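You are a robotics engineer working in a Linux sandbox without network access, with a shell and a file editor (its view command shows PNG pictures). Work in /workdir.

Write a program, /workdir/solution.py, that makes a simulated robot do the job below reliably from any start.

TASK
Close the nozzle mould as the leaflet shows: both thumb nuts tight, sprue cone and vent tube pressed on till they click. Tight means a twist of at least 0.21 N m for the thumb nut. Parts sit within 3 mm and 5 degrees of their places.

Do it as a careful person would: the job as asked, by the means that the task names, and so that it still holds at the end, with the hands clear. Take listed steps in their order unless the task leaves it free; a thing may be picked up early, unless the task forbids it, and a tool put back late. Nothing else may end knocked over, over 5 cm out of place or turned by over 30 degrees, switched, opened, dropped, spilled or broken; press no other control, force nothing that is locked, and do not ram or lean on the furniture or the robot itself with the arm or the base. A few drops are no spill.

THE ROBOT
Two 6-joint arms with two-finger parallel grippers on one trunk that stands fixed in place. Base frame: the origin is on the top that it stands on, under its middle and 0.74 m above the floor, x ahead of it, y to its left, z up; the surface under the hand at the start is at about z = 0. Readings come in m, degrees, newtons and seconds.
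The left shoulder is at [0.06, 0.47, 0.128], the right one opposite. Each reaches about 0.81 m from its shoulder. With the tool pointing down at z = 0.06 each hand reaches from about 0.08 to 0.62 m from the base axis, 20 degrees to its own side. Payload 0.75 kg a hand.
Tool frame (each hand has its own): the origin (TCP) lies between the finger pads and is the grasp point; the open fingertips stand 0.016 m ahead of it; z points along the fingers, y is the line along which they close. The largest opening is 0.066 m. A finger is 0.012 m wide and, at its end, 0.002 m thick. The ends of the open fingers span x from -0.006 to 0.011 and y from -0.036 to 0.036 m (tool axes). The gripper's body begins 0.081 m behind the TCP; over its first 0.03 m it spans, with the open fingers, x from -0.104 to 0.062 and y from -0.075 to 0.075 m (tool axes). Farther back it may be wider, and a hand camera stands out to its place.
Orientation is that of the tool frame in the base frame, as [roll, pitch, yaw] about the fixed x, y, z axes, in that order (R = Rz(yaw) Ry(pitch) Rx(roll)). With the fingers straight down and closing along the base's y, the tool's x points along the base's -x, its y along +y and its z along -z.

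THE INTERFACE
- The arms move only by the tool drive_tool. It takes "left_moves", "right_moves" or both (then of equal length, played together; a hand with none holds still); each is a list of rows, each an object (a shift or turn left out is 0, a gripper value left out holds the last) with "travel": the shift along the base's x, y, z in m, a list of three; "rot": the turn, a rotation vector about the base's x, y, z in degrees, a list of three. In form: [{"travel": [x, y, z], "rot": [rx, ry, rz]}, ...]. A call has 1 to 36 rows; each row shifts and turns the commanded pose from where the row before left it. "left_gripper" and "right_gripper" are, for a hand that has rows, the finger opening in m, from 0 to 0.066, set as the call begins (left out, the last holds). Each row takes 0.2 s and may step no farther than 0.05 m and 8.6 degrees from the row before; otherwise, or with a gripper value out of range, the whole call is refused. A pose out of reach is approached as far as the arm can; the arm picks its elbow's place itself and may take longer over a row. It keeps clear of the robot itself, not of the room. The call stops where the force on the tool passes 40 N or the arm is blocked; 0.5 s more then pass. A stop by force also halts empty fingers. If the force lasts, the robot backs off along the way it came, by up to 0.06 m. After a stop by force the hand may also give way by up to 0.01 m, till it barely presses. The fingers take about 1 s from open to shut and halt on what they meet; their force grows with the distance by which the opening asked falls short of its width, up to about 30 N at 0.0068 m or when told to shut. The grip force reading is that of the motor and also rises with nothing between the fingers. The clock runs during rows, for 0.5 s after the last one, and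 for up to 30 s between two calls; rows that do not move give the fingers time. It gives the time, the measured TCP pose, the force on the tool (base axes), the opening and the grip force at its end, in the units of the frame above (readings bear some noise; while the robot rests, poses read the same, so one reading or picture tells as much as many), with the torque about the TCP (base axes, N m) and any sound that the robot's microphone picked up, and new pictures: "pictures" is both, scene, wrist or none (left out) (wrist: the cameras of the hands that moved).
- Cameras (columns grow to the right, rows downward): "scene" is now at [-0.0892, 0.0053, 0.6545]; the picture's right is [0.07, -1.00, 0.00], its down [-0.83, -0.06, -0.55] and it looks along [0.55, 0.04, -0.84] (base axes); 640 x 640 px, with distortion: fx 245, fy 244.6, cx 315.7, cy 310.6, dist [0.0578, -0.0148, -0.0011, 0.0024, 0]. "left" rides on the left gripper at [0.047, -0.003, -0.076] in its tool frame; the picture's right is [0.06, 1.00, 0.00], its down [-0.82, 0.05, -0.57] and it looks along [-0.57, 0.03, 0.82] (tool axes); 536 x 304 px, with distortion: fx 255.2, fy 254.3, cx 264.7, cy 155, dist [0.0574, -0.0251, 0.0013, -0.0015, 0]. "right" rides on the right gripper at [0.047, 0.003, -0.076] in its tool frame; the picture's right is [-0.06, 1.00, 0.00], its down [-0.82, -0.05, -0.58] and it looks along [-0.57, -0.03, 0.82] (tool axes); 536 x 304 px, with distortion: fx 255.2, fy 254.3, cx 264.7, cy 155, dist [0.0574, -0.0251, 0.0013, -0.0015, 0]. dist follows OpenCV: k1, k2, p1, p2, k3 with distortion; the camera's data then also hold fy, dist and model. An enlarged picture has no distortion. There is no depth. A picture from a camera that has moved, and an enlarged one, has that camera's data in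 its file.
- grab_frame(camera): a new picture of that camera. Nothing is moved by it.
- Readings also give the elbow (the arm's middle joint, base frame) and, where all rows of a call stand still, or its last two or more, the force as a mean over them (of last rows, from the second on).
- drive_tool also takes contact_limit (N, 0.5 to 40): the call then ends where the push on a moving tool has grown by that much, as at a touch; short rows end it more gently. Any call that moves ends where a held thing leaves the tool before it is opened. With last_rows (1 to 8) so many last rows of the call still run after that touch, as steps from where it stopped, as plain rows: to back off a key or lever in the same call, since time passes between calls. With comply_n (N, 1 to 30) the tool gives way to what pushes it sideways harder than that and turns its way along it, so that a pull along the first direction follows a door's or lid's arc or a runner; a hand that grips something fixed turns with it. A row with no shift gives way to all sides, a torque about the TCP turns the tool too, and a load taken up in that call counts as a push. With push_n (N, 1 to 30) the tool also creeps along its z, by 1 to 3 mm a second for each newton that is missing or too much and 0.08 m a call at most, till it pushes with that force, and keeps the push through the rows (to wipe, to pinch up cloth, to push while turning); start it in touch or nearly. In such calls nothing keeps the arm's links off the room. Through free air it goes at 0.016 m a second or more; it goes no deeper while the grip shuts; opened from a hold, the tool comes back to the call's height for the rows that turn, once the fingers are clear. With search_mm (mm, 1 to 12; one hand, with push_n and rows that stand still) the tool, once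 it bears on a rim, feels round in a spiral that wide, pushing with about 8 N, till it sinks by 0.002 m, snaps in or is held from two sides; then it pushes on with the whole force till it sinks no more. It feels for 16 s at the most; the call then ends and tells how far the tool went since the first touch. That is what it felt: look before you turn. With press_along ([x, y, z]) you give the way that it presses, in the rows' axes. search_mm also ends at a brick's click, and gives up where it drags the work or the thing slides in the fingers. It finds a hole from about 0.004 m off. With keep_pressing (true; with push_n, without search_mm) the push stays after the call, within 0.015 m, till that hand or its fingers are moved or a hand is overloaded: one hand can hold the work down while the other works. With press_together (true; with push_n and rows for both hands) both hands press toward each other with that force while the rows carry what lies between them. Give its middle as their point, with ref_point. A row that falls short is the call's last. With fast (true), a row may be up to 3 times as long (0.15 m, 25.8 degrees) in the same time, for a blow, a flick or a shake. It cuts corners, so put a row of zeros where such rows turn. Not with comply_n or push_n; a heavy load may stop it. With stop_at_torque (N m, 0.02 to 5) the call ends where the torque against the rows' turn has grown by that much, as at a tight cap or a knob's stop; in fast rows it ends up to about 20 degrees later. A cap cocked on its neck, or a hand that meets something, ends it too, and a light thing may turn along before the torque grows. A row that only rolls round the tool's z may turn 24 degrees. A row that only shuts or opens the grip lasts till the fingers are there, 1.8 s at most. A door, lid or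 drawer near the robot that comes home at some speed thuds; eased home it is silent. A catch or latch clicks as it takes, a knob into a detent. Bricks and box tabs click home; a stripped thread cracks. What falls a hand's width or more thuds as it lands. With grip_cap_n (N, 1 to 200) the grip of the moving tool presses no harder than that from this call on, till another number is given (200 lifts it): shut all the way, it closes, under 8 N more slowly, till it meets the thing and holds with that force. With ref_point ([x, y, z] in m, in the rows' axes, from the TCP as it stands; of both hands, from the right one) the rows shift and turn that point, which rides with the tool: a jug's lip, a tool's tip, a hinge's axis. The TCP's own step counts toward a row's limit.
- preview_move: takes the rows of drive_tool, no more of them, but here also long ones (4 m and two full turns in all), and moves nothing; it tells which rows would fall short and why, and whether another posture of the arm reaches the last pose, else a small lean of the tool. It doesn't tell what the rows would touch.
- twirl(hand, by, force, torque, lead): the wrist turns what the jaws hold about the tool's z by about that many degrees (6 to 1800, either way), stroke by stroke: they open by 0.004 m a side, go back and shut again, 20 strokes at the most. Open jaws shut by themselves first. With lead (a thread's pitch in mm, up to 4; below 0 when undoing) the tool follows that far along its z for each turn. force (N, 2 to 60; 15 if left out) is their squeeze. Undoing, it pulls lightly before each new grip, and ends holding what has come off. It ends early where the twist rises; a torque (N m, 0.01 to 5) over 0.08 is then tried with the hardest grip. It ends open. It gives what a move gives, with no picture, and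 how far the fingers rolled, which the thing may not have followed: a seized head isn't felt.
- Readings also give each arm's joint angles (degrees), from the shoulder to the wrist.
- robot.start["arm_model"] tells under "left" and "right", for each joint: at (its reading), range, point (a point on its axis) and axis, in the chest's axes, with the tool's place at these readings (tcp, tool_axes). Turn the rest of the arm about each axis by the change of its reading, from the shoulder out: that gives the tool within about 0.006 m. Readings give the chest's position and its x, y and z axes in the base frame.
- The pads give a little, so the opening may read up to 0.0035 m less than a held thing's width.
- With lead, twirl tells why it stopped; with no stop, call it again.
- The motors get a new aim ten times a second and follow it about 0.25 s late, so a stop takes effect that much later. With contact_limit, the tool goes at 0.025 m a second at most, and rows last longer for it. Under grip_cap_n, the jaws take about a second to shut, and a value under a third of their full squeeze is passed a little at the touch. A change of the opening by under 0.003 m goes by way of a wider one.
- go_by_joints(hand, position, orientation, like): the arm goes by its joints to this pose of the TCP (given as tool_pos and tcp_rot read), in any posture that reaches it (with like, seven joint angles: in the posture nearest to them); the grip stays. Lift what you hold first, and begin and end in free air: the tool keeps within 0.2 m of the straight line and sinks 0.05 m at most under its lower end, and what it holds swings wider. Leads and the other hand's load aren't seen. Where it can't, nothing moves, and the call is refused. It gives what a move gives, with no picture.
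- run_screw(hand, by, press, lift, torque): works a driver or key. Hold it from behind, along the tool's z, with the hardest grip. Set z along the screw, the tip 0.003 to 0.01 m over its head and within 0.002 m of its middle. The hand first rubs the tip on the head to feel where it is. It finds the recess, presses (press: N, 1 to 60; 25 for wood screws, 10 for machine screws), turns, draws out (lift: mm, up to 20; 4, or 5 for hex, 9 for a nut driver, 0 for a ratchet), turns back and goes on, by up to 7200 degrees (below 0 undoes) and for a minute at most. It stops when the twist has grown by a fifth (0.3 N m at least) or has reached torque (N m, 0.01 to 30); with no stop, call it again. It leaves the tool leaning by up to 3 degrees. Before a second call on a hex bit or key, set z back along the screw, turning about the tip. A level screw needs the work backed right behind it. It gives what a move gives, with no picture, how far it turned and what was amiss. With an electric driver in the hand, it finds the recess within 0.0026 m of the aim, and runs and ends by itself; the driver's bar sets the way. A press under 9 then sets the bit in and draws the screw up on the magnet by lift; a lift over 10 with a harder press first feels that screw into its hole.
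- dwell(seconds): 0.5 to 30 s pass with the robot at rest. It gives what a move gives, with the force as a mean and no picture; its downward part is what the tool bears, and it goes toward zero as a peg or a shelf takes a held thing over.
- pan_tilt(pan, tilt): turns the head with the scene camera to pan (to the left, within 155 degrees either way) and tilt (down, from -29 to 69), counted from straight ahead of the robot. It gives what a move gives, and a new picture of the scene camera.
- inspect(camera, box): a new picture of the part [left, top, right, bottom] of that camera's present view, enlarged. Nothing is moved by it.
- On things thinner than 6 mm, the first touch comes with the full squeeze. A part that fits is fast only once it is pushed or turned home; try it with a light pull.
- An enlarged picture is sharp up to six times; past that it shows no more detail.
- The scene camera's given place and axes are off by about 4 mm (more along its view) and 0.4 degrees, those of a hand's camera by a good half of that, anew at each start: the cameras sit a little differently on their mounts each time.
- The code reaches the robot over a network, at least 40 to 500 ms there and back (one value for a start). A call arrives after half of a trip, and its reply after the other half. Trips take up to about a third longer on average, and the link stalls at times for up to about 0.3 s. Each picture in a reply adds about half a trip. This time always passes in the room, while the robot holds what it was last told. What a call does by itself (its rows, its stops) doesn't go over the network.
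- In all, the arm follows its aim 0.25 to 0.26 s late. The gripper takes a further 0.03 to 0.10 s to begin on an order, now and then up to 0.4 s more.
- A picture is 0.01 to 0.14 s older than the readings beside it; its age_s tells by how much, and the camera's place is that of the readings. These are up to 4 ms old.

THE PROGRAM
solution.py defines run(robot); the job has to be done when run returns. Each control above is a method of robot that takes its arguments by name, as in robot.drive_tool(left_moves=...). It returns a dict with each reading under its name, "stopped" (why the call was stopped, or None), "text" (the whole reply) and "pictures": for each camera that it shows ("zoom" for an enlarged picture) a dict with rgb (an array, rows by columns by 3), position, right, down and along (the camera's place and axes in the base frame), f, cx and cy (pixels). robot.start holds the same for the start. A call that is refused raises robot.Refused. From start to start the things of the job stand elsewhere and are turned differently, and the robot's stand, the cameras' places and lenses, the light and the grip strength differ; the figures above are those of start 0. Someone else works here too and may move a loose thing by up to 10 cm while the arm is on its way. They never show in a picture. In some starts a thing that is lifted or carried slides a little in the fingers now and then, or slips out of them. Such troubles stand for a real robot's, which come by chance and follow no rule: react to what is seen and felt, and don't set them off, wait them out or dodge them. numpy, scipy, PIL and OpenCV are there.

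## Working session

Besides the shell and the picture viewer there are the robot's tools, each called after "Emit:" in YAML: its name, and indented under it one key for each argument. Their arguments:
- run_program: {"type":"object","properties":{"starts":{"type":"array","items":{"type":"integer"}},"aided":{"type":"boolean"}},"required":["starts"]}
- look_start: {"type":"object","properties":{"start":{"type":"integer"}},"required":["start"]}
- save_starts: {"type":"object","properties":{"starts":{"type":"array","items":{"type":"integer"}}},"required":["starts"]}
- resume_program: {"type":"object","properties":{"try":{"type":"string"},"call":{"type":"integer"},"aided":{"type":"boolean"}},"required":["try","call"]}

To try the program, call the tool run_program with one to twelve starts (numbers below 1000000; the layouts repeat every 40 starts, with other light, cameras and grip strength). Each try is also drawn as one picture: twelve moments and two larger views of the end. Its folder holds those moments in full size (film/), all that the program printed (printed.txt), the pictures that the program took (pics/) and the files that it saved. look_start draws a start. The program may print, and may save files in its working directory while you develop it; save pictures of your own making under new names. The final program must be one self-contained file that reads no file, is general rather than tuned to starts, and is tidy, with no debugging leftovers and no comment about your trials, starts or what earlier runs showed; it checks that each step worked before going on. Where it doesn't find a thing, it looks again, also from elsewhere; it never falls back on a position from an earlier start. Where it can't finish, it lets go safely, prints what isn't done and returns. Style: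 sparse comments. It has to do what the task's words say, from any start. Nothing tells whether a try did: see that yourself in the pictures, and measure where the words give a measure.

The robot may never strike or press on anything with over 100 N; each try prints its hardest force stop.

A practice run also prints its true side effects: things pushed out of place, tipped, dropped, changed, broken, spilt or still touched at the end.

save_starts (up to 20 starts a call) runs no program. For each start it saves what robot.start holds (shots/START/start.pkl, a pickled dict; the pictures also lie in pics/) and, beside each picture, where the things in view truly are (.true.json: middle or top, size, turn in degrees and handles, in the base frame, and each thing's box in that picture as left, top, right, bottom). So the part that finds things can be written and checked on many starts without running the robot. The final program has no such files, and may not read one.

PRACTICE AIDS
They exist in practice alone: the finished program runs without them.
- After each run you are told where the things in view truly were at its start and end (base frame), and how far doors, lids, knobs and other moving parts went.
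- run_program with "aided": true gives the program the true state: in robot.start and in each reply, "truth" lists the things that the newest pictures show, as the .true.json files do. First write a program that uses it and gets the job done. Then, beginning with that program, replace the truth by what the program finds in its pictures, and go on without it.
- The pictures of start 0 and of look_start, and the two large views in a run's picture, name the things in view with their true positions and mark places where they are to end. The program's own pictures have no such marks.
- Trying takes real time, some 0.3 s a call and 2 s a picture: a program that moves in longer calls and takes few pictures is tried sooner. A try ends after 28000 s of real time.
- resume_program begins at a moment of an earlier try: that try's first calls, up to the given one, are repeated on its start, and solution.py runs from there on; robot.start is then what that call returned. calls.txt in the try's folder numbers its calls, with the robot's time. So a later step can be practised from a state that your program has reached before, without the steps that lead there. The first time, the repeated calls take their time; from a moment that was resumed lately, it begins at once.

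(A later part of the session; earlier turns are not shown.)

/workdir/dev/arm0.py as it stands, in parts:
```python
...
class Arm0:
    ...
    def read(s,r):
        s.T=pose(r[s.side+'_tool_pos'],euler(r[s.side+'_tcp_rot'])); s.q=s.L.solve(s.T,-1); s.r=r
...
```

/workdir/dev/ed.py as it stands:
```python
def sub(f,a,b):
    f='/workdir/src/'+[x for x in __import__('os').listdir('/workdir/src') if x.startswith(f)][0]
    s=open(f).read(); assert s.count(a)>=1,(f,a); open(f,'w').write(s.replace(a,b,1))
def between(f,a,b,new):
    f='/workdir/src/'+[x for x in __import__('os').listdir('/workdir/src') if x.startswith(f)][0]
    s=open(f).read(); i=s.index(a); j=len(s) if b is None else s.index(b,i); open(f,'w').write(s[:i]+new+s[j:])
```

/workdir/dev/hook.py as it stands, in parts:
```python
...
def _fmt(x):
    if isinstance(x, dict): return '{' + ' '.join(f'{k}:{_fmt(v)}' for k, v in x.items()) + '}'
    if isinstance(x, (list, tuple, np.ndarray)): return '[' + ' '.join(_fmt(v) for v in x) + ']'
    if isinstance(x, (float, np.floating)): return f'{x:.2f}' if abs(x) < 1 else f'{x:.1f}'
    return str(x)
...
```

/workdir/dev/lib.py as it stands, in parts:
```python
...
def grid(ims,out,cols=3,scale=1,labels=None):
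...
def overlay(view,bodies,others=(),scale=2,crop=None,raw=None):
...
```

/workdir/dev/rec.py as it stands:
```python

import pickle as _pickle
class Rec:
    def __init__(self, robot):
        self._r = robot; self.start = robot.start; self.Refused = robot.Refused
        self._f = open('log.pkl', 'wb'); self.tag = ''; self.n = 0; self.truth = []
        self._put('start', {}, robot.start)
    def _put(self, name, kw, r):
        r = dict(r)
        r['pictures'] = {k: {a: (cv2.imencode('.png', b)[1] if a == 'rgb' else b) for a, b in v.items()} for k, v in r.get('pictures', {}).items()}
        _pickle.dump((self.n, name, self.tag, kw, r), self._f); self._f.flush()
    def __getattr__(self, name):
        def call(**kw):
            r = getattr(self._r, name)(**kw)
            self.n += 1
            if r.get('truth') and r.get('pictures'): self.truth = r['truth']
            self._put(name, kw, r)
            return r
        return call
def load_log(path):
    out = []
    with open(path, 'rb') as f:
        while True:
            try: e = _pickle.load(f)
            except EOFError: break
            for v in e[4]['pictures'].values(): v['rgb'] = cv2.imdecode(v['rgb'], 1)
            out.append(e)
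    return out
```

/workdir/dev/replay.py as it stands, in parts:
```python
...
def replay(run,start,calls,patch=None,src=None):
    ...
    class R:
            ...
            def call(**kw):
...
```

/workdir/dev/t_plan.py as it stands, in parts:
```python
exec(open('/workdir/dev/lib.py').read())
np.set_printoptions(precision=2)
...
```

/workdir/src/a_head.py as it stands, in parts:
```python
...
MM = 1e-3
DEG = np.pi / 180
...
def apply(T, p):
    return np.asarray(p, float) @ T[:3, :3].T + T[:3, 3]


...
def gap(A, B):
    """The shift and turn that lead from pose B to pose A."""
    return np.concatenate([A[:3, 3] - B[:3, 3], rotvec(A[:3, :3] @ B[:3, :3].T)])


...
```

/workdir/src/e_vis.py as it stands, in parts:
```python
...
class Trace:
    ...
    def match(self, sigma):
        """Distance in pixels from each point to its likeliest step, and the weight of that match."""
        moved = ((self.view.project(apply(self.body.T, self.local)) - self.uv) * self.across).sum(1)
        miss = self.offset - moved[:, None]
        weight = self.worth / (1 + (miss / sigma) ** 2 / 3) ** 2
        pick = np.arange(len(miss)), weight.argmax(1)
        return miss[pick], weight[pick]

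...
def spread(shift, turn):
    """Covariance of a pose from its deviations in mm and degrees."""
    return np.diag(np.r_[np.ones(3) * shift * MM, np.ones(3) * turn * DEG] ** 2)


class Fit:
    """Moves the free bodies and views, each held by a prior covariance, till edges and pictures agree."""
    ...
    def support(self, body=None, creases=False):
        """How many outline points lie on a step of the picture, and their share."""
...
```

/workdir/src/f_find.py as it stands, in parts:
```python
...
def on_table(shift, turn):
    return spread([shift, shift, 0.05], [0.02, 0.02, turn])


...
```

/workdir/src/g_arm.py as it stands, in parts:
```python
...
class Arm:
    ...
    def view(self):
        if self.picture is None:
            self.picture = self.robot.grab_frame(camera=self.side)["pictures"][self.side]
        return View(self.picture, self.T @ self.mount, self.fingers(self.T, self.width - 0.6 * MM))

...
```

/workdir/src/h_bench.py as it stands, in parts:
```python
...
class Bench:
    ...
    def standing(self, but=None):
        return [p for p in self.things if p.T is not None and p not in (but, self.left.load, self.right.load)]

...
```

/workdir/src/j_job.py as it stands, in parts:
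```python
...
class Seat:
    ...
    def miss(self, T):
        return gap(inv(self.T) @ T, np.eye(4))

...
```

View /tmp/m.png

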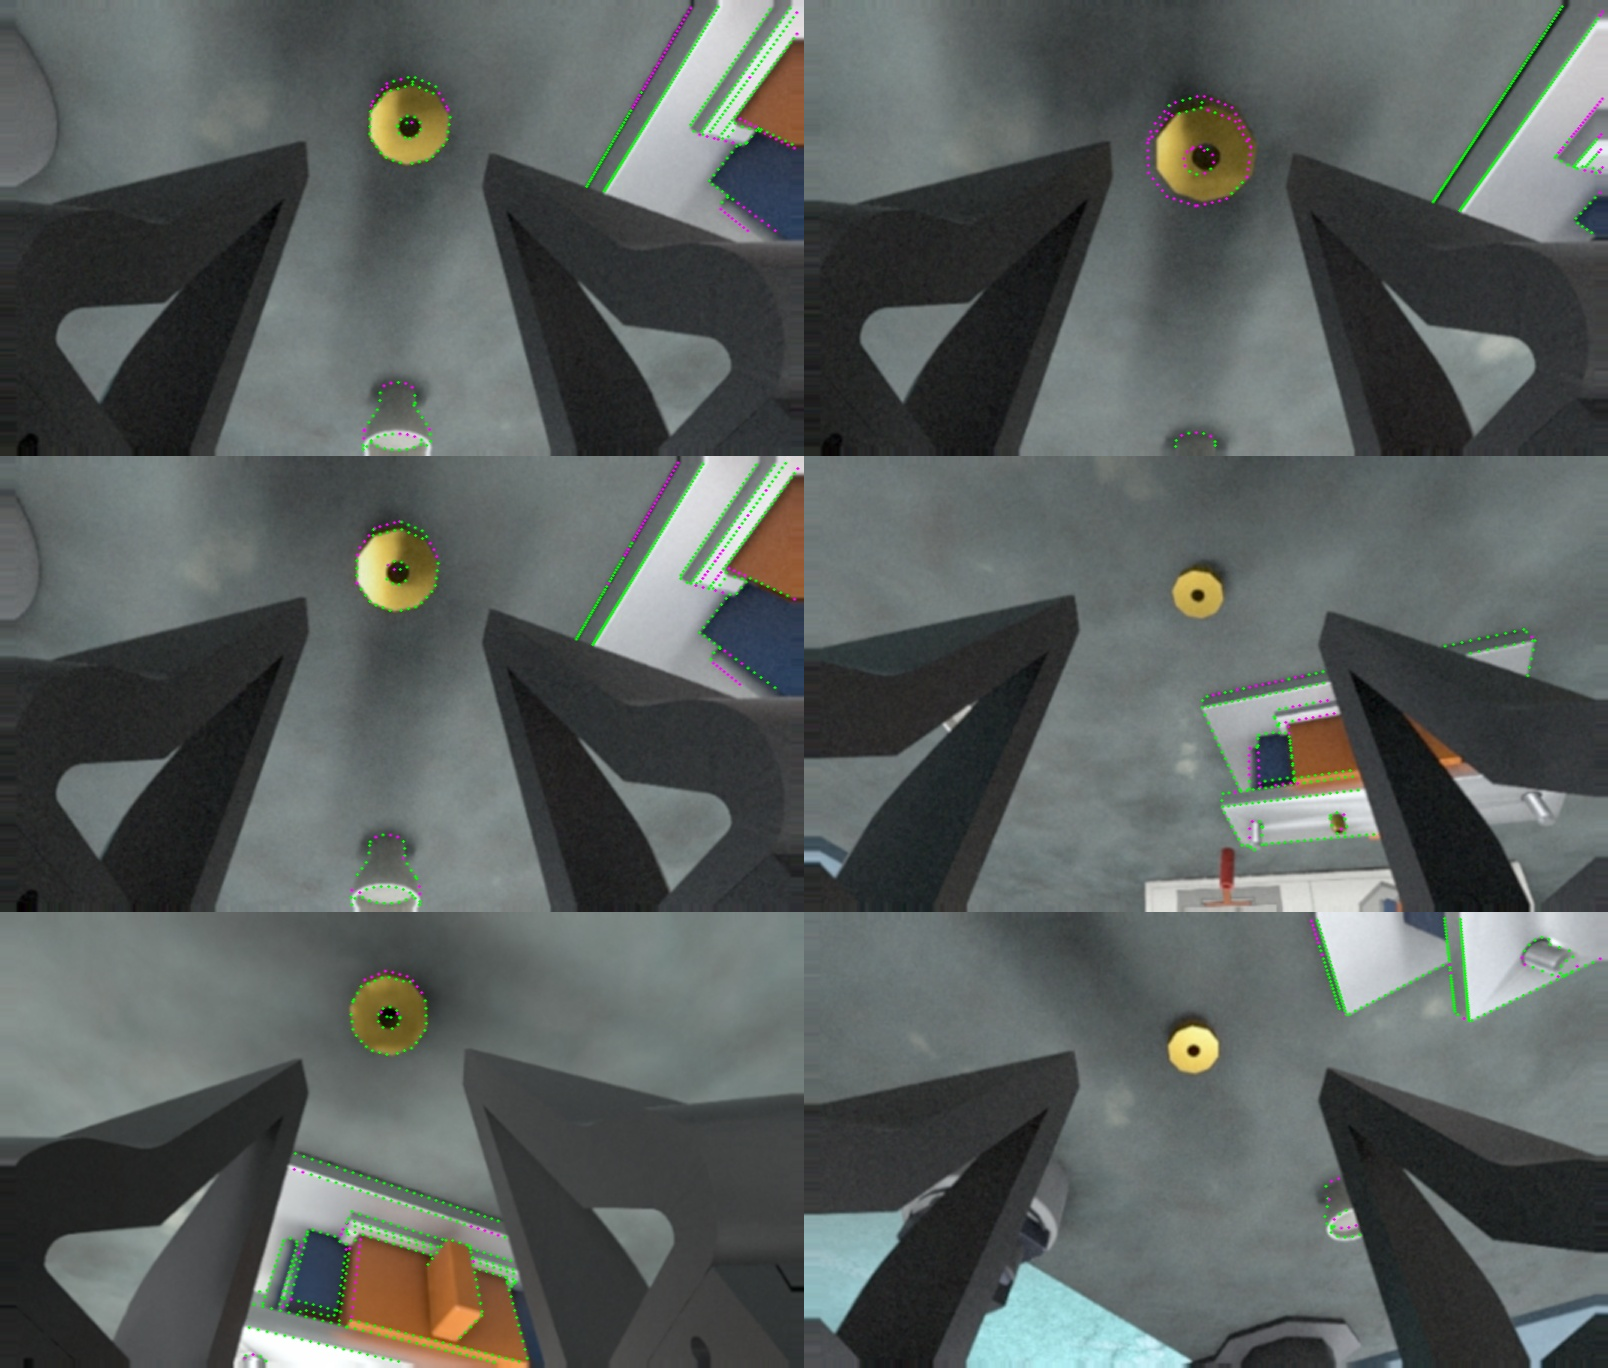

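```bash
cd /workdir && cat src/e_vis.py
```

```text
# ---------------------------------------------------------------- vision

# middle and half width of the hue in degrees, least saturation
COLOURS = {"orange": (21, 11, 0.45), "yellow": (46, 15, 0.33), "red": (358, 12, 0.35),
           "green": (152, 22, 0.23), "blue": (217, 16, 0.35)}


def tint(rgb, colour):
    """How well pixels fit a colour, from 0 to 1; without a colour all fit."""
    if colour is None:
        return np.ones(rgb.shape[:2], np.float32)
    h, s, v = np.moveaxis(cv2.cvtColor(rgb, cv2.COLOR_RGB2HSV), -1, 0)
    hue, width, least = COLOURS[colour]
    return (np.clip((width - np.abs(wrap(h - hue, 360))) / 4 + 0.5, 0, 1)
            * np.clip((s - least) / 0.1 + 0.5, 0, 1) * np.clip((s * v - 6) / 6, 0, 1))


def camera_pose(picture):
    u, _, v = np.linalg.svd(np.array([picture["right"], picture["down"], picture["along"]]).T)
    return pose(picture["position"], u @ v)


class View:
    """A picture without distortion, the pose it was taken from, and what of the robot stands in it."""

    def __init__(self, picture, T=None, screens=()):
        self.f, self.c = picture["f"], np.array([picture["cx"], picture["cy"]], float) - 0.5
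        self.T = camera_pose(picture) if T is None else T
        self.riders = [body.at(inv(self.T) @ body.T) for body in screens]
        rgb = np.asarray(picture["rgb"], np.float32)
        if "dist" in picture:
            lens, plain = (np.array([[self.f, 0, self.c[0]], [0, fy, self.c[1]], [0, 0, 1]])
                           for fy in (picture["fy"], self.f))
            maps = cv2.initUndistortRectifyMap(lens, np.array(picture["dist"], float), None, plain,
                                               rgb.shape[1::-1], cv2.CV_32FC1)
            rgb = cv2.remap(rgb, *maps, cv2.INTER_LINEAR, borderMode=cv2.BORDER_REPLICATE)
        self.rgb = cv2.GaussianBlur(rgb, (0, 0), 0.5 if "dist" in picture else 0.8)
        self.size = np.array(self.rgb.shape[1::-1])
        self.levels = {}

    def level(self, colour, blur):
        if (colour, blur) not in self.levels:
            level = tint(self.rgb, colour) if colour else np.log(self.rgb.mean(2) + 15)
            self.levels[colour, blur] = cv2.GaussianBlur(level.astype(np.float32), (0, 0), blur)
        return self.levels[colour, blur]

    @property
    def screens(self):
        return [body.at(self.T @ body.T) for body in self.riders]

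    def project(self, p):
        v = apply(inv(self.T), p)
        return v[..., :2] / np.maximum(v[..., 2:], 1e-3) * self.f + self.c

    def ray(self, uv):
        uv = (np.asarray(uv, float) - self.c) / self.f
        return np.concatenate([uv, np.ones_like(uv[..., :1])], -1) @ self.T[:3, :3].T

    def on_level(self, uv, z):
        d = self.ray(uv)
        return self.T[:3, 3] + d * (z - self.T[2, 3]) / np.minimum(d[..., 2:], -1e-3)

    def shows(self, uv, margin=3):
        return np.all((uv > margin) & (uv < self.size - 1 - margin), -1)

    def sample(self, uv, image=None):
        return cv2.remap(self.rgb if image is None else image, uv.astype(np.float32), None,
                         cv2.INTER_LINEAR, borderMode=cv2.BORDER_REPLICATE)

    def hidden(self, points, bodies, slack=0.6 * MM):
        eye = self.T[:3, 3]
        rays = points - eye
        far = norm(rays)
        out = np.zeros(len(points), bool)
        for body in bodies:
            near = np.flatnonzero(~out & (norm(np.cross(rays, body.middle - eye)) < body.shape.radius * far))
            if not len(near):
                continue
            a, b, c = np.moveaxis(apply(body.T, body.shape.tris) - eye, 1, 0)
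            dual = np.stack([np.cross(b, c), np.cross(c, a), np.cross(a, b)])
            volume = (dual[0] * a).sum(1)
            front = volume < -1e-14
            w = (dual[:, front] / volume[front, None]) @ rays[near].T
            out[near] = ((w.min(0) >= 0) & (w.sum(0) > 1 + slack / far[near])).any(0)
        return out

    def silhouette(self, bodies):
        mask = np.zeros(self.rgb.shape[:2], np.uint8)
        for body in bodies:
            tris = apply(body.T, body.shape.tris)
            uv = self.project(tris[((tris - self.T[:3, 3]) @ self.T[:3, 2]).min(1) > 5 * MM])
            for tri in (np.clip(uv, -2e4, 2e4) * 16).round().astype(np.int32):
                cv2.fillConvexPoly(mask, tri, 1, shift=4)
        return mask


class Trace:
    """Points along the edges that a body shows in a view, and the steps in the picture near them."""

    def __init__(self, view, body, others=(), spacing=4.0, most=500):
        self.view, self.body = view, body
        shape = body.shape
        eye = apply(inv(body.T), view.T[:3, 3])
        facing = (shape.normals * (eye - shape.ends.mean(1))[:, None]).sum(2) > 0
        rim = facing[:, 0] != facing[:, 1]
        edge = np.flatnonzero(rim | (shape.sharp & facing.all(1)))
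        ends = apply(body.T, shape.ends[edge])
        ahead = ((ends - view.T[:3, 3]) @ view.T[:3, 2]).min(1) > 0.01
        edge, uv = edge[ahead], view.project(ends[ahead])
        length = np.minimum(norm(uv[:, 1] - uv[:, 0]), 1500)
        total = np.r_[0, np.cumsum(length)]
        at = np.arange(spacing / 2, total[-1], spacing)
        k = np.searchsorted(total, at) - 1
        edge, share = edge[k], ((at - total[k]) / length[k])[:, None]
        local = shape.ends[edge, 0] * (1 - share) + shape.ends[edge, 1] * share
        across = unit(uv[k, 1] - uv[k, 0]) @ [[0, -1], [1, 0]]
        uv = view.project(apply(body.T, local))
        proud = apply(body.T, local + unit(shape.normals[edge].sum(1)) * 0.1 * MM)
        across *= np.where(((view.project(proud) - uv) * across).sum(1) < 0, -1, 1)[:, None]
        widths = np.abs(((view.project(apply(body.T, shape.beside[edge])) - uv[:, None]) * across[:, None]).sum(2))
        keep = np.flatnonzero(view.shows(uv) & (rim[edge] | (widths.min(1) > 1.2)))
        keep = keep[~view.hidden(proud[keep], [body] + [b for b in others if b is not body] + view.screens)]
        keep = keep[::len(keep) // most + 1]
        self.edge, self.share = edge[keep], share[keep]
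        self.local, self.across, self.uv, self.rim = local[keep], across[keep], uv[keep], rim[edge[keep]]

    def search(self, reach, lax=0.0):
        reach = int(np.ceil(reach)) + 3
        steps = np.arange(-reach, reach + 1)
        uv = self.uv[:, None] + steps[:, None] * self.across[:, None]
        along = (self.across @ [[0, 1], [-1, 0]])[:, None] * 1.5
        rgb = (self.view.sample(uv - along) + self.view.sample(uv) + self.view.sample(uv + along)) / 3
        own = tint(rgb, self.body.colour)
        if self.body.colour:
            own = np.maximum(own, np.clip((rgb.max(2) - 235) / 30, lax, 0.5))
        slope = norm(rgb[:, 2:] - rgb[:, :-2]) / 2
        before, here, after = slope[:, 1:-3], slope[:, 2:-2], slope[:, 3:-1]
        peak = (here > before) & (here >= after) & self.view.shows(uv[:, 3:-3], 2)
        self.offset = steps[3:-3] + np.where(peak, (after - before) / np.maximum(4 * here - 2 * before - 2 * after, 1e-6), 0)
        inner, outer = own[:, 1:-5], own[:, 6:]
        fits = np.where(self.rim[:, None], inner, np.maximum(inner, outer))
        if self.body.colour:
            fits = fits * np.where(self.rim[:, None], 1 - 0.7 * outer, 0.1 + 0.5 * np.minimum(inner, outer))
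        self.worth = peak * fits * np.clip((here - 1.5) / (here + 4), 0, 1)

    def match(self, sigma):
        """Distance in pixels from each point to its likeliest step, and the weight of that match."""
        moved = ((self.view.project(apply(self.body.T, self.local)) - self.uv) * self.across).sum(1)
        miss = self.offset - moved[:, None]
        weight = self.worth / (1 + (miss / sigma) ** 2 / 3) ** 2
        pick = np.arange(len(miss)), weight.argmax(1)
        return miss[pick], weight[pick]

    def pull(self):
        """The points, and how many pixels across its edge each goes per metre."""
        p = apply(self.body.T, self.local)
        v = apply(inv(self.view.T), p)
        g = np.c_[self.across, -(self.across * v[:, :2]).sum(1) / v[:, 2]] * self.view.f / v[:, 2:]
        return p, g @ self.view.T[:3, :3].T


def spread(shift, turn):
    """Covariance of a pose from its deviations in mm and degrees."""
    return np.diag(np.r_[np.ones(3) * shift * MM, np.ones(3) * turn * DEG] ** 2)


class Fit:
    """Moves the free bodies and views, each held by a prior covariance, till edges and pictures agree."""

    def __init__(self, pairs, free, others=(), reach=12.0, lax=0.0):
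        self.things = list(free)
        prior = [thing.T.copy() for thing in self.things]
        n = 6 * len(prior)
        stiff = np.zeros((n, n))
        for i, thing in enumerate(self.things):
            stiff[6 * i:6 * i + 6, 6 * i:6 * i + 6] = np.linalg.inv(free[thing])
        others = list(dict.fromkeys(list(others) + [body for _, body in pairs]))
        self.H = stiff
        sigmas = [s for s in (16, 8, 4, 2, 1) if s <= reach / 2] + [0.6]
        for sigma in sigmas:
            self.traces = [t for t in (Trace(view, body, others) for view, body in pairs) if len(t.uv) > 3]
            for trace in self.traces:
                trace.search(2.5 * sigma + 1, lax)
            for _ in range(4 if n else 0):
                H = stiff.copy()
                g = stiff @ np.concatenate([gap(T, thing.T) for T, thing in zip(prior, self.things)])
                for trace in self.traces:
                    miss, weight = trace.match(sigma)
                    J = self.jacobian(trace)
                    weighted = J.T * weight / max(sigma, 1.0) ** 2
                    H += weighted @ J
                    g += weighted @ miss
                step = np.linalg.solve(H, g)
                for i, thing in enumerate(self.things):
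                    thing.T = nudged(thing.T, step[6 * i:6 * i + 6])
                self.H = H

    def jacobian(self, trace):
        p, g = trace.pull()
        J = np.zeros((len(p), 6 * len(self.things)))
        for i, thing in enumerate(self.things):
            sign = (thing is trace.body) - (thing is trace.view)
            if sign:
                J[:, 6 * i:6 * i + 6] = sign * np.c_[g, np.cross(p - thing.T[:3, 3], g)]
        return J

    def cov(self, thing):
        i = 6 * self.things.index(thing)
        return np.linalg.inv(self.H)[i:i + 6, i:i + 6]

    def support(self, body=None, creases=False):
        """How many outline points lie on a step of the picture, and their share."""
        hits = [np.zeros(0, bool)]
        for t in self.traces:
            if body in (None, t.body):
                miss, weight = t.match(1.0)
                hit = (np.abs(miss) < 1.0) & (weight > 0.03)
                hits.append(hit if creases else hit[t.rim])
        hits = np.concatenate(hits)
        return int(hits.sum()), hits.sum() / max(len(hits), 1)


def best_shift(view, bodies, others, reach):
    """The shift in pixels that lays the bodies' edges best on those of the picture, and its score."""
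    step = max(1.0, reach / 14)
    grid = np.arange(-reach, reach + step / 2, step)
    shifts = np.stack(np.meshgrid(grid, grid), -1).reshape(-1, 2)
    score, count = np.zeros(len(shifts)), 1
    for body in bodies:
        t = Trace(view, body, others, spacing=max(4.0, 2 * step), most=250)
        if len(t.uv) < 4:
            continue
        level = view.level(body.colour, 0.6 * step)
        uv, across = t.uv[:, None] + shifts, t.across[:, None] * (step + 0.5)
        drop = (view.sample(uv - across, level) - view.sample(uv + across, level)) * view.shows(uv)
        score += drop[t.rim].sum(0) if body.colour else np.minimum(np.abs(drop), 0.4).sum(0) * 2
        count += t.rim.sum() if body.colour else len(t.uv)
    best = np.argmax(score * (1 - 0.1 * (norm(shifts) / reach) ** 2) - 1e-6 * norm(shifts))
    return shifts[best], score[best] / np.sqrt(count)


def aim_view(view, bodies, others, reach, rolls=(0,)):
    """Turns a view whose direction is doubtful towards the bodies' edges."""
    def aimed(T, reach):
        view.T = T
        uv = np.clip(view.project(bodies[0].middle), 0, view.size)
        shift, score = best_shift(view, bodies, others, reach)
        return nudged(T, np.r_[0, 0, 0, np.cross(unit(view.ray(uv + shift)), unit(view.ray(uv)))]), score

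    starts = [nudged(view.T, np.r_[0, 0, 0, 0, 0, roll * DEG]) for roll in rolls]
    view.T = max((aimed(aimed(T, reach)[0], reach / 2) for T in starts), key=lambda s: s[1])[0]
```

```bash
cd /workdir && head -12 runs/022_start47/notes.txt | cut -c1-120; cat dev/replay.py; sed -n 1,58p src/d_parts.py
```

```text
5 found leaflet 1.0 [0.66 0.03] -91.7
6 found plate 0.87 [0.33 0.11] 90.0
7 found lid 0.88 [0.48 0.34] -90.3
8 found half 0.93 [0.36 0.40] 47.3
9 found half 0.99 [0.18 0.29] -172.6
10 found core 0.99 [0.19 -0.08] 13.6
11 found clip 0.99 [0.19 0.10] -107.2
12 found clip 0.97 [0.24 0.02] 177.2
13 found tube 1.0 [0.51 -0.05] 2.8
14 found nut 0.93 [0.28 -0.07] 25.8
15 found nut 0.90 [0.52 0.16] 42.7
16 found cone 0.94 [0.23 -0.16] -6.5
"""replay.py run start call... : replays the logged replies with the run's own code, dumps states/run_start_call.pkl (state just before the next call)"""
import sys,os,types,pickle,glob
def replay(run,start,calls,patch=None,src=None):
    d=f'/workdir/runs/{run:03d}_start{start}'
    m=types.ModuleType('solmod'); sys.modules['solmod']=m
    f=src or (d+'/solution.py' if os.path.exists(d+'/solution.py') else d+'/sol.py')
    exec(compile(open(f).read(),f,'exec'),m.__dict__)
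    if patch: patch(m)
    log=m.load_log(d+'/log.pkl')
    class Done(BaseException): pass
    class R:
        start=log[0][4]; n=0
        class Refused(Exception): pass
        def __getattr__(self,name):
            def call(**kw):
                if R.n in calls:
                    for o in (job,*job.arms): o.robot=None
                    os.makedirs('/workdir/states',exist_ok=True)
                    pickle.dump(job,open(f'/workdir/states/{run}_{start}_{R.n}.pkl','wb'))
                    for o in (job,*job.arms): o.robot=self
                if R.n>=max(calls) or R.n+1>=len(log): raise Done
                R.n+=1; assert log[R.n][1]==name,(R.n,name,log[R.n][1])
                return log[R.n][4]
            return call
    m.R=R
    job=m.Job(R())
    try: job.do()
    except Done: pass
    return m,job,log
if __name__=='__main__':
    replay(int(sys.argv[1]),int(sys.argv[2]),list(map(int,sys.argv[3:])))


# ---------------------------------------------------------------- the parts, in mm

DECK, STUD, STUD_TOP, SPRUE, VENT = 14.0, 78.5, 96.2, -20.0, 26.0
THREAD, LEAD = 7.5 * MM, 1.25 * MM / (2 * np.pi)


def plate_shape():
    pieces = [block(-104.25, 104.25, -54.05, 54.05, [(-0.1, 2), (0, DECK)]),
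              block(-15, 15, -5, 5, [(0, DECK), (0, 27.5), (1.4, 29.1)])]
    fence = [(0, DECK), (0, 20.5), (1.4, 22.1)]
    for s in (1, -1):
        pieces.append(lathe([(4, DECK), (4, STUD_TOP - 1.6), (3, STUD_TOP)], x=s * STUD, n=24))
        pieces.append(block(-54, 54, s * 30.65, s * 38, fence))
        pieces += [block(e * 46.6, e * 54, s * 20, s * 30.65, fence) for e in (1, -1)]
    return Shape(*pieces)


def half_shape():
    outline = np.vstack([[[46, 0], [46, 30], [-46, 30], [-46, 0]], oval(33.9, 17.8, 2.8, 40)[20::-1]])
    flanges = [loft([(rect(s * 46, s * 64, 0, t), z) for t, z in ((9, 0), (9, 48), (6, 54))]) for s in (1, -1)]
    shape = Shape(loft([(outline, 0), (outline, 56)]),
                  block(-6.7, 6.7, 27, 53.5, rounded(14.2, 53.8, 0.7), creases=False), *flanges)
    seams = (norm(np.abs(shape.ends[..., :2]) - [46 * MM, 0]) < 1e-6).all(1)
    shape.normals[seams] = 0
    return shape


def clip_shape():
    side = np.array([[11.5, 15.65], [-11.5, 15.65], [-11.5, 9.6], [4.45, 9.6]])
    return Shape(loft([(np.vstack([side, side[::-1] * [1, -1]]), z) for z in (0, 44)]))


def spigots():
    return [lathe([(r, 10), (r, 18.6), (r - 0.9, 20), (bore, 20), (bore, 10)], x=x, n=24, hollow=True)
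            for x, r, bore in ((SPRUE, 6.85, 4.77), (VENT, 4.35, 2.22))]


def lid_shape():
    holes = [mark(oval(4.85, 4.85, x=x), z) for x in (STUD, -STUD) for z in (0, 10)]
    return Shape(block(-94.9, 94.9, -24.95, 24.95, [(0, 0), (0, 10)]), *spigots(), *holes)


def nut_shape():
    corners = oval(15, 15, n=10)
    head = (corners[:, None] + (np.roll(corners, -1, 0) - corners)[:, None] * np.arange(3)[:, None] / 3).reshape(-1, 2)
    collar, bore = oval(8, 8, n=30), oval(4.24, 4.24, n=30)
    return Shape(loft([(collar, 0), (collar, 5), (head, 5), (head, 16), (bore, 16), (bore, 0)], hollow=True),
                 turned=True)


def cone_shape():
    shape = Shape(lathe([(12.05, 0), (12.05, 12), (21.05, 28), (21.05, 38), (18.87, 38), (18.87, 30), (5, 14.8),
                         (5, 12), (7.2, 12), (7.2, 0)], hollow=True), turned=True)
    shape.boxes = np.array([[[-r, -r, z], [r, r, 38]] for r, z in ((12.05, 0), (16.5, 12), (21.05, 20))]) * MM
    return shape
```

```bash
cd /workdir && cat > dev/pickstat.py <<'E'
import re,glob,sys,collections,numpy as np
S=collections.defaultdict(list)
for f in sorted(sum([glob.glob(f'runs/{int(r):03d}_*/notes.txt') for r in sys.argv[1:]],[])):
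    L=open(f).read().split('\n')
    for a,b in zip(L,L[1:]):
        m=re.match(r'(\d+) pick (\w+)',b)
        if m:
            s=[float(x) for x in re.findall(m[2]+r':\[\d+ ([\d.]+)\]',a)]
            if s: S[m[2]].append((s[-1],f.split('/')[1],m[1]))
        if 'not where it was' in b or 'does not lie' in b or 'not seen' in b or 'sit right' in b or 'did not get' in b or 'does not go' in b: print(f.split('/')[1],b[:80],'|',a[:150])
for k,v in S.items():
    v.sort(); print(k,len(v),np.percentile([x[0] for x in v],[1,5,25,50]).round(2),v[:4])
E
python3 dev/pickstat.py 21 22
cat > dev/lookstate.py <<'E'
"""lookstate.py run start call..: dumps the job at the entry of look() after these calls"""
import sys,pickle
sys.path.insert(0,'/workdir/dev')
from replay import replay
run,start,calls=int(sys.argv[1]),int(sys.argv[2]),list(map(int,sys.argv[3:]))
def patch(m):
    old=m.Bench.look
    def look(self,arm,part=None):
        if m.R.n in calls:
            r=self.robot
            for o in (self,*self.arms): o.robot=None
            pickle.dump((self,arm,part),open(f'/workdir/states/look_{run}_{start}_{m.R.n}.pkl','wb'))
            for o in (self,*self.arms): o.robot=r
        return old(self,arm,part)
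    m.Bench.look=look
replay(run,start,[max(calls)+1],patch)
E
time python3 dev/lookstate.py 22 47 161 162 182 183
```

```text
021_start68 47 TROUBLE core the core is not where it was | 47   look blur 3.6 [-0.31 0.48 0.29 -0.04 0.02 0.08] {plate:[13 0.50] half:[13 1.0] tube:[40 1.0]} [core]
021_start70 31 TROUBLE core the core is not where it was | 31   look blur 5.9 [0.00 0.00 0.00 0.00 0.00 0.00] {} [core]
021_start72 100 TROUBLE right clip the clip is not where it was | 100   look blur 3.8 [0.00 0.00 0.00 0.00 0.00 0.00] {} [clip]
021_start73 119 TROUBLE left clip the clip is not where it was | 119   look blur 3.9 [-0.16 0.19 -0.34 -0.20 -0.06 0.03] {plate:[34 0.81] half:[13 1.0] cone:[49 0.94]} [clip nut]
021_start74 154 TROUBLE lid the lid is not where it was | 154   look blur 3.7 [-0.10 -0.91 0.08 0.17 0.23 0.18] {plate:[10 0.91] nut:[15 0.79]} [lid]
021_start75 227 TROUBLE left nut the nut is not where it was | 227   look blur 3.6 [0.39 0.89 0.09 0.09 0.06 0.06] {plate:[56 0.97] lid:[13 1.0]} [nut]
021_start77 59 TROUBLE near half the half is not where it was | 59   look blur 4.2 [-0.81 -0.19 0.37 -0.01 0.09 0.03] {plate:[27 0.68] lid:[11 0.85]} [half]
022_start40 155 TROUBLE left clip the clip is not where it was | 155   look blur 3.5 [0.02 0.02 0.04 0.00 0.00 0.00] {nut:[9 0.90]} [clip]
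022_start42 26 TROUBLE core the core is not where it was | 26   look blur 2.7 [0.35 -0.39 -0.63 0.05 -0.16 0.02] {plate:[48 0.94] tube:[23 1.0] nut:[28 0.88]} [core]
022_start47 162 TROUBLE right nut the nut is not where it was | 162   look blur 2.5 [1.4 0.27 -2.2 -0.16 -0.40 -0.49] {plate:[119 0.82] clip:[12 0.92] cone:[9 0.82]} [nut]
022_start47 183 TROUBLE right nut the nut is not where it was | 183   look blur 2.5 [1.7 0.25 -2.0 -0.13 -0.39 -0.47] {plate:[120 0.77] clip:[12 0.92] cone:[10 0.83]} [nut]
022_start47 205 TROUBLE right nut the nut is not where it was | 205   look blur 2.6 [1.5 -0.10 -2.1 0.04 -0.41 -0.29] {plate:[120 0.79] clip:[12 0.92]} [nut cone]
022_start47 227 TROUBLE right nut the nut is not where it was | 227   look blur 2.5 [1.5 0.15 -1.6 -0.15 -0.38 -0.35] {plate:[124 0.77] clip:[13 0.93] cone:[6 0.46]} [nut]
022_start47 248 TROUBLE right nut the nut is not where it was | 248   look blur 2.5 [1.4 0.00 -1.7 -0.07 -0.32 -0.37] {plate:[118 0.80] clip:[12 0.92] cone:[8 0.73]} [nut]
022_start47 270 TROUBLE right nut the nut is not where it was | 270   look blur 2.5 [1.5 0.07 -1.7 -0.05 -0.42 -0.32] {plate:[118 0.80] clip:[13 0.93]} [nut cone]
022_start47 292 TROUBLE right nut the nut is not where it was | 292   look blur 2.5 [1.5 0.41 -1.8 -0.12 -0.43 -0.31] {plate:[135 0.89] clip:[13 0.93] cone:[7 0.54]} [nut]
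022_start47 313 TROUBLE right nut the nut is not where it was | 313   look blur 2.5 [1.3 0.14 -1.6 -0.08 -0.38 -0.34] {plate:[127 0.84] clip:[12 0.92] cone:[9 0.82]} [nut]
022_start49 27 TROUBLE core the core is not where it was | 27   look blur 4.0 [0.19 -0.53 -1.6 -0.16 0.39 0.11] {plate:[228 0.90] clip:[39 0.95] tube:[21 1.0] nut:[25 0.96]} [core]
core 135 [0.88 0.9  0.95 0.97] [(0.86, '022_start48', '47'), (0.88, '022_start109', '46'), (0.89, '021_start77', '27'), (0.89, '022_start41', '32')]
half 207 [0.7  0.83 0.91 0.95] [(0.63, '021_start68', '126'), (0.68, '021_start68', '155'), (0.7, '021_start68', '154'), (0.76, '021_start78', '42')]
clip 274 [0.87 0.9  0.94 0.96] [(0.84, '022_start41', '99'), (0.86, '021_start74', '135'), (0.86, '021_start77', '134'), (0.87, '021_start66', '141')]
lid 93 [0.93 0.95 0.96 0.97] [(0.81, '022_start79', '224'), (0.94, '022_start40', '198'), (0.94, '022_start79', '225'), (0.95, '021_start67', '138')]
nut 269 [0.61 0.7  0.79 0.86] [(0.51, '021_start67', '221'), (0.55, '021_start67', '219'), (0.6, '021_start78', '193'), (0.61, '021_start67', '220')]
cone 128 [0.81 0.84 0.89 0.91] [(0.81, '021_start73', '420'), (0.81, '021_start78', '415'), (0.82, '021_start74', '425'), (0.82, '022_start79', '449')]
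tube 136 [0.71 0.77 0.95 0.98] [(0.69, '021_start70', '525'), (0.71, '021_start76', '410'), (0.72, '021_start72', '450'), (0.74, '022_start44', '420')]
right nut: the nut is not where it was
right nut: the nut is not where it was
real	0m39.843s
user	0m48.053s
sys	0m0.565s
```

```bash
cd /workdir && cat >> dev/lib.py <<'E'
def load_state(name):
    class Un(pickle.Unpickler):
        def find_class(self, module, n):
            return globals()[n] if module == 'solmod' else super().find_class(module, n)
    return Un(open(f'/workdir/states/{name}.pkl', 'rb')).load()
E
python3 - <<'E'
exec(open('dev/lib.py').read())
job,arm,part=load_state('look_22_47_161')
v=arm.view(); o=job.standing()
a=overlay(v,[part,job.plate]+[p for p in o if p.seat],o,3)
job.look(arm,part)
v=arm.view()
b=overlay(v,[part,job.plate]+[p for p in o if p.seat],o,3)
raw=cv2.resize(v.rgb.astype(np.uint8),None,fx=3,fy=3,interpolation=cv2.INTER_CUBIC)
job,arm,part=load_state('look_22_47_162')
v=arm.view(); o=job.standing()
c=overlay(v,[part,job.plate]+[p for p in o if p.seat],o,3)
grid([x[:500,700:] for x in (raw,a,b,c)],'/tmp/m.png',2)
E
```

```text
(no output)
```

View /tmp/m.png

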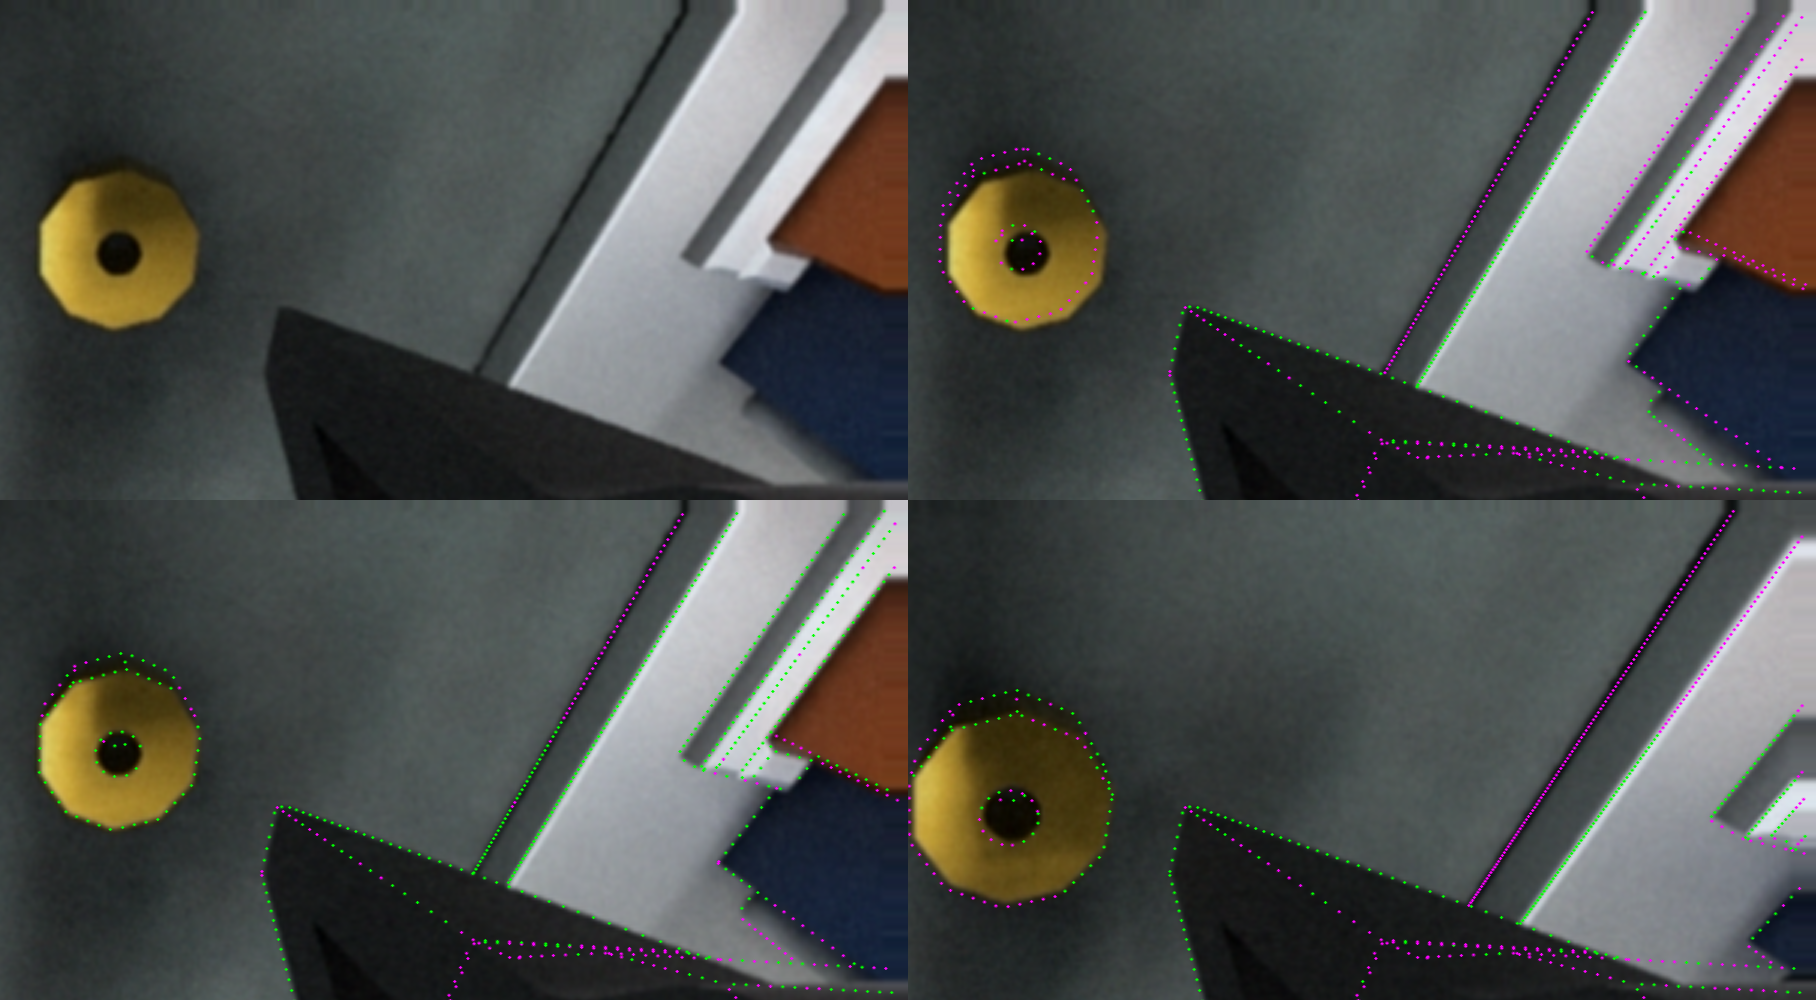

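```bash
cd /workdir && python3 - <<'E'
exec(open('dev/ed.py').read())
sub('e_','''0.1 + 0.5 * np.minimum(inner, outer))
''','''0.1 + 0.5 * np.minimum(inner, outer))
        else:
            # next to the table a grey body ends where its shadow begins
            low = self.rim & (apply(self.body.T, self.local)[:, 2] < 3 * MM)
            fits = np.where(low[:, None] & (rgb[:, 4:-2].sum(2) > rgb[:, 2:-4].sum(2)), 0.2, 1)
''')
E
python3 - <<'E'
exec(open('dev/lib.py').read())
def note(*a): print(*[_fmt(x) for x in a])
for n in (161,162,182,183):
    job,arm,part=load_state(f'look_22_47_{n}')
    job.look(arm,part)
E
```

```text
  look blur 3.7 [1.6 1.3 0.49 -0.37 0.65 0.05] {plate:[144 0.87] half:[9 0.64] clip:[14 0.58] nut:[45 0.83] cone:[23 0.59]} []
  look blur 2.5 [-0.01 -0.37 1.3 0.00 0.20 -0.02] {clip:[12 0.92] nut:[54 0.83]} [plate cone]
  look blur 3.4 [2.1 -0.34 0.29 -0.10 0.86 0.31] {plate:[115 0.68] half:[10 0.67] clip:[31 0.86] nut:[42 0.78] cone:[20 0.47]} []
  look blur 2.5 [0.08 -0.29 1.5 0.03 0.19 0.01] {clip:[13 0.93] nut:[56 0.82] cone:[10 0.83]} [plate]
```

```bash
cd /workdir && python3 - <<'E'
exec(open('dev/lib.py').read())
def note(*a): print(*[_fmt(x) for x in a])
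ims=[]
for n in (161,162,182,183):
    job,arm,part=load_state(f'look_22_47_{n}')
    if n==161: print(arm.picture['dist'],arm.picture['f'],arm.picture['cx'],arm.picture['cy'],arm.picture.get('age_s')); print(arm.error[:10]/DEG, arm.error[10:13]/MM, arm.q/DEG)
    v=arm.view(); o=job.standing(); T0=v.T
    marks=[job.plate,part]+[p for p in o if p.seat or p.kind=='cone']
    f=Fit([(v,p) for p in marks],{v:spread(5,2),**{p:on_table(5,3) for p in marks[1:] if not p.seat}},o,16,0.12)
    note(n,gap(v.T,T0)/U,[(p.kind,f.support(p)) for p in marks])
    ims.append(overlay(v,marks,o,3)[:500,700:])
    for p in o:
        if p.seat and n==161: note(p.seat.name,p.seat.miss(p.T)/U)
grid(ims,'/tmp/m.png',2)
E
```

```text
[ 0.0574 -0.0251  0.0013 -0.0015  0.    ] 255.2 264.7 155.0 0.029
[ 0.4874  0.2053 -0.19   -0.3957  2.3892  0.8109  0.4142  0.2475 -0.1076  0.2672] [8.3868 4.4381 0.2695] [-75.451   35.3318  74.6602   0.533   67.851    5.3445]
161 [9.4 0.04 5.1 0.01 3.5 0.10] [[plate [149 0.88]] [nut [39 0.76]] [lid [0 0.00]] [half [2 0.15]] [half [0 0.00]] [core [0 0.00]] [clip [0 0.00]] [clip [15 0.48]] [cone [24 0.60]]]
lid [-0.22 0.33 0.00 0.00 0.00 -0.07]
near half [0.58 0.20 0.00 0.00 0.00 -0.24]
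far half [0.21 -0.17 0.00 0.00 0.00 -0.19]
core [0.11 0.09 0.00 0.00 0.00 -0.33]
left clip [0.37 -0.82 0.00 0.00 0.00 -0.34]
right clip [0.05 -0.10 0.00 0.00 0.00 0.16]
162 [5.1 -4.9 10.7 1.7 4.2 0.83] [[plate [126 0.96]] [nut [32 0.52]] [lid [0 0.00]] [half [0 0.00]] [half [0 0.00]] [core [0 0.00]] [clip [0 0.00]] [clip [7 0.78]] [cone [4 0.44]]]
182 [8.3 -1.3 4.9 0.32 3.4 0.30] [[plate [146 0.85]] [nut [35 0.65]] [lid [0 0.00]] [half [10 0.67]] [half [0 0.00]] [core [0 0.00]] [clip [0 0.00]] [clip [21 0.60]] [cone [19 0.43]]]
183 [5.8 -4.4 10.9 1.6 4.2 0.71] [[plate [121 0.91]] [nut [32 0.52]] [lid [0 0.00]] [half [0 0.00]] [half [0 0.00]] [core [0 0.00]] [clip [0 0.00]] [clip [4 0.36]] [cone [9 0.82]]]
```

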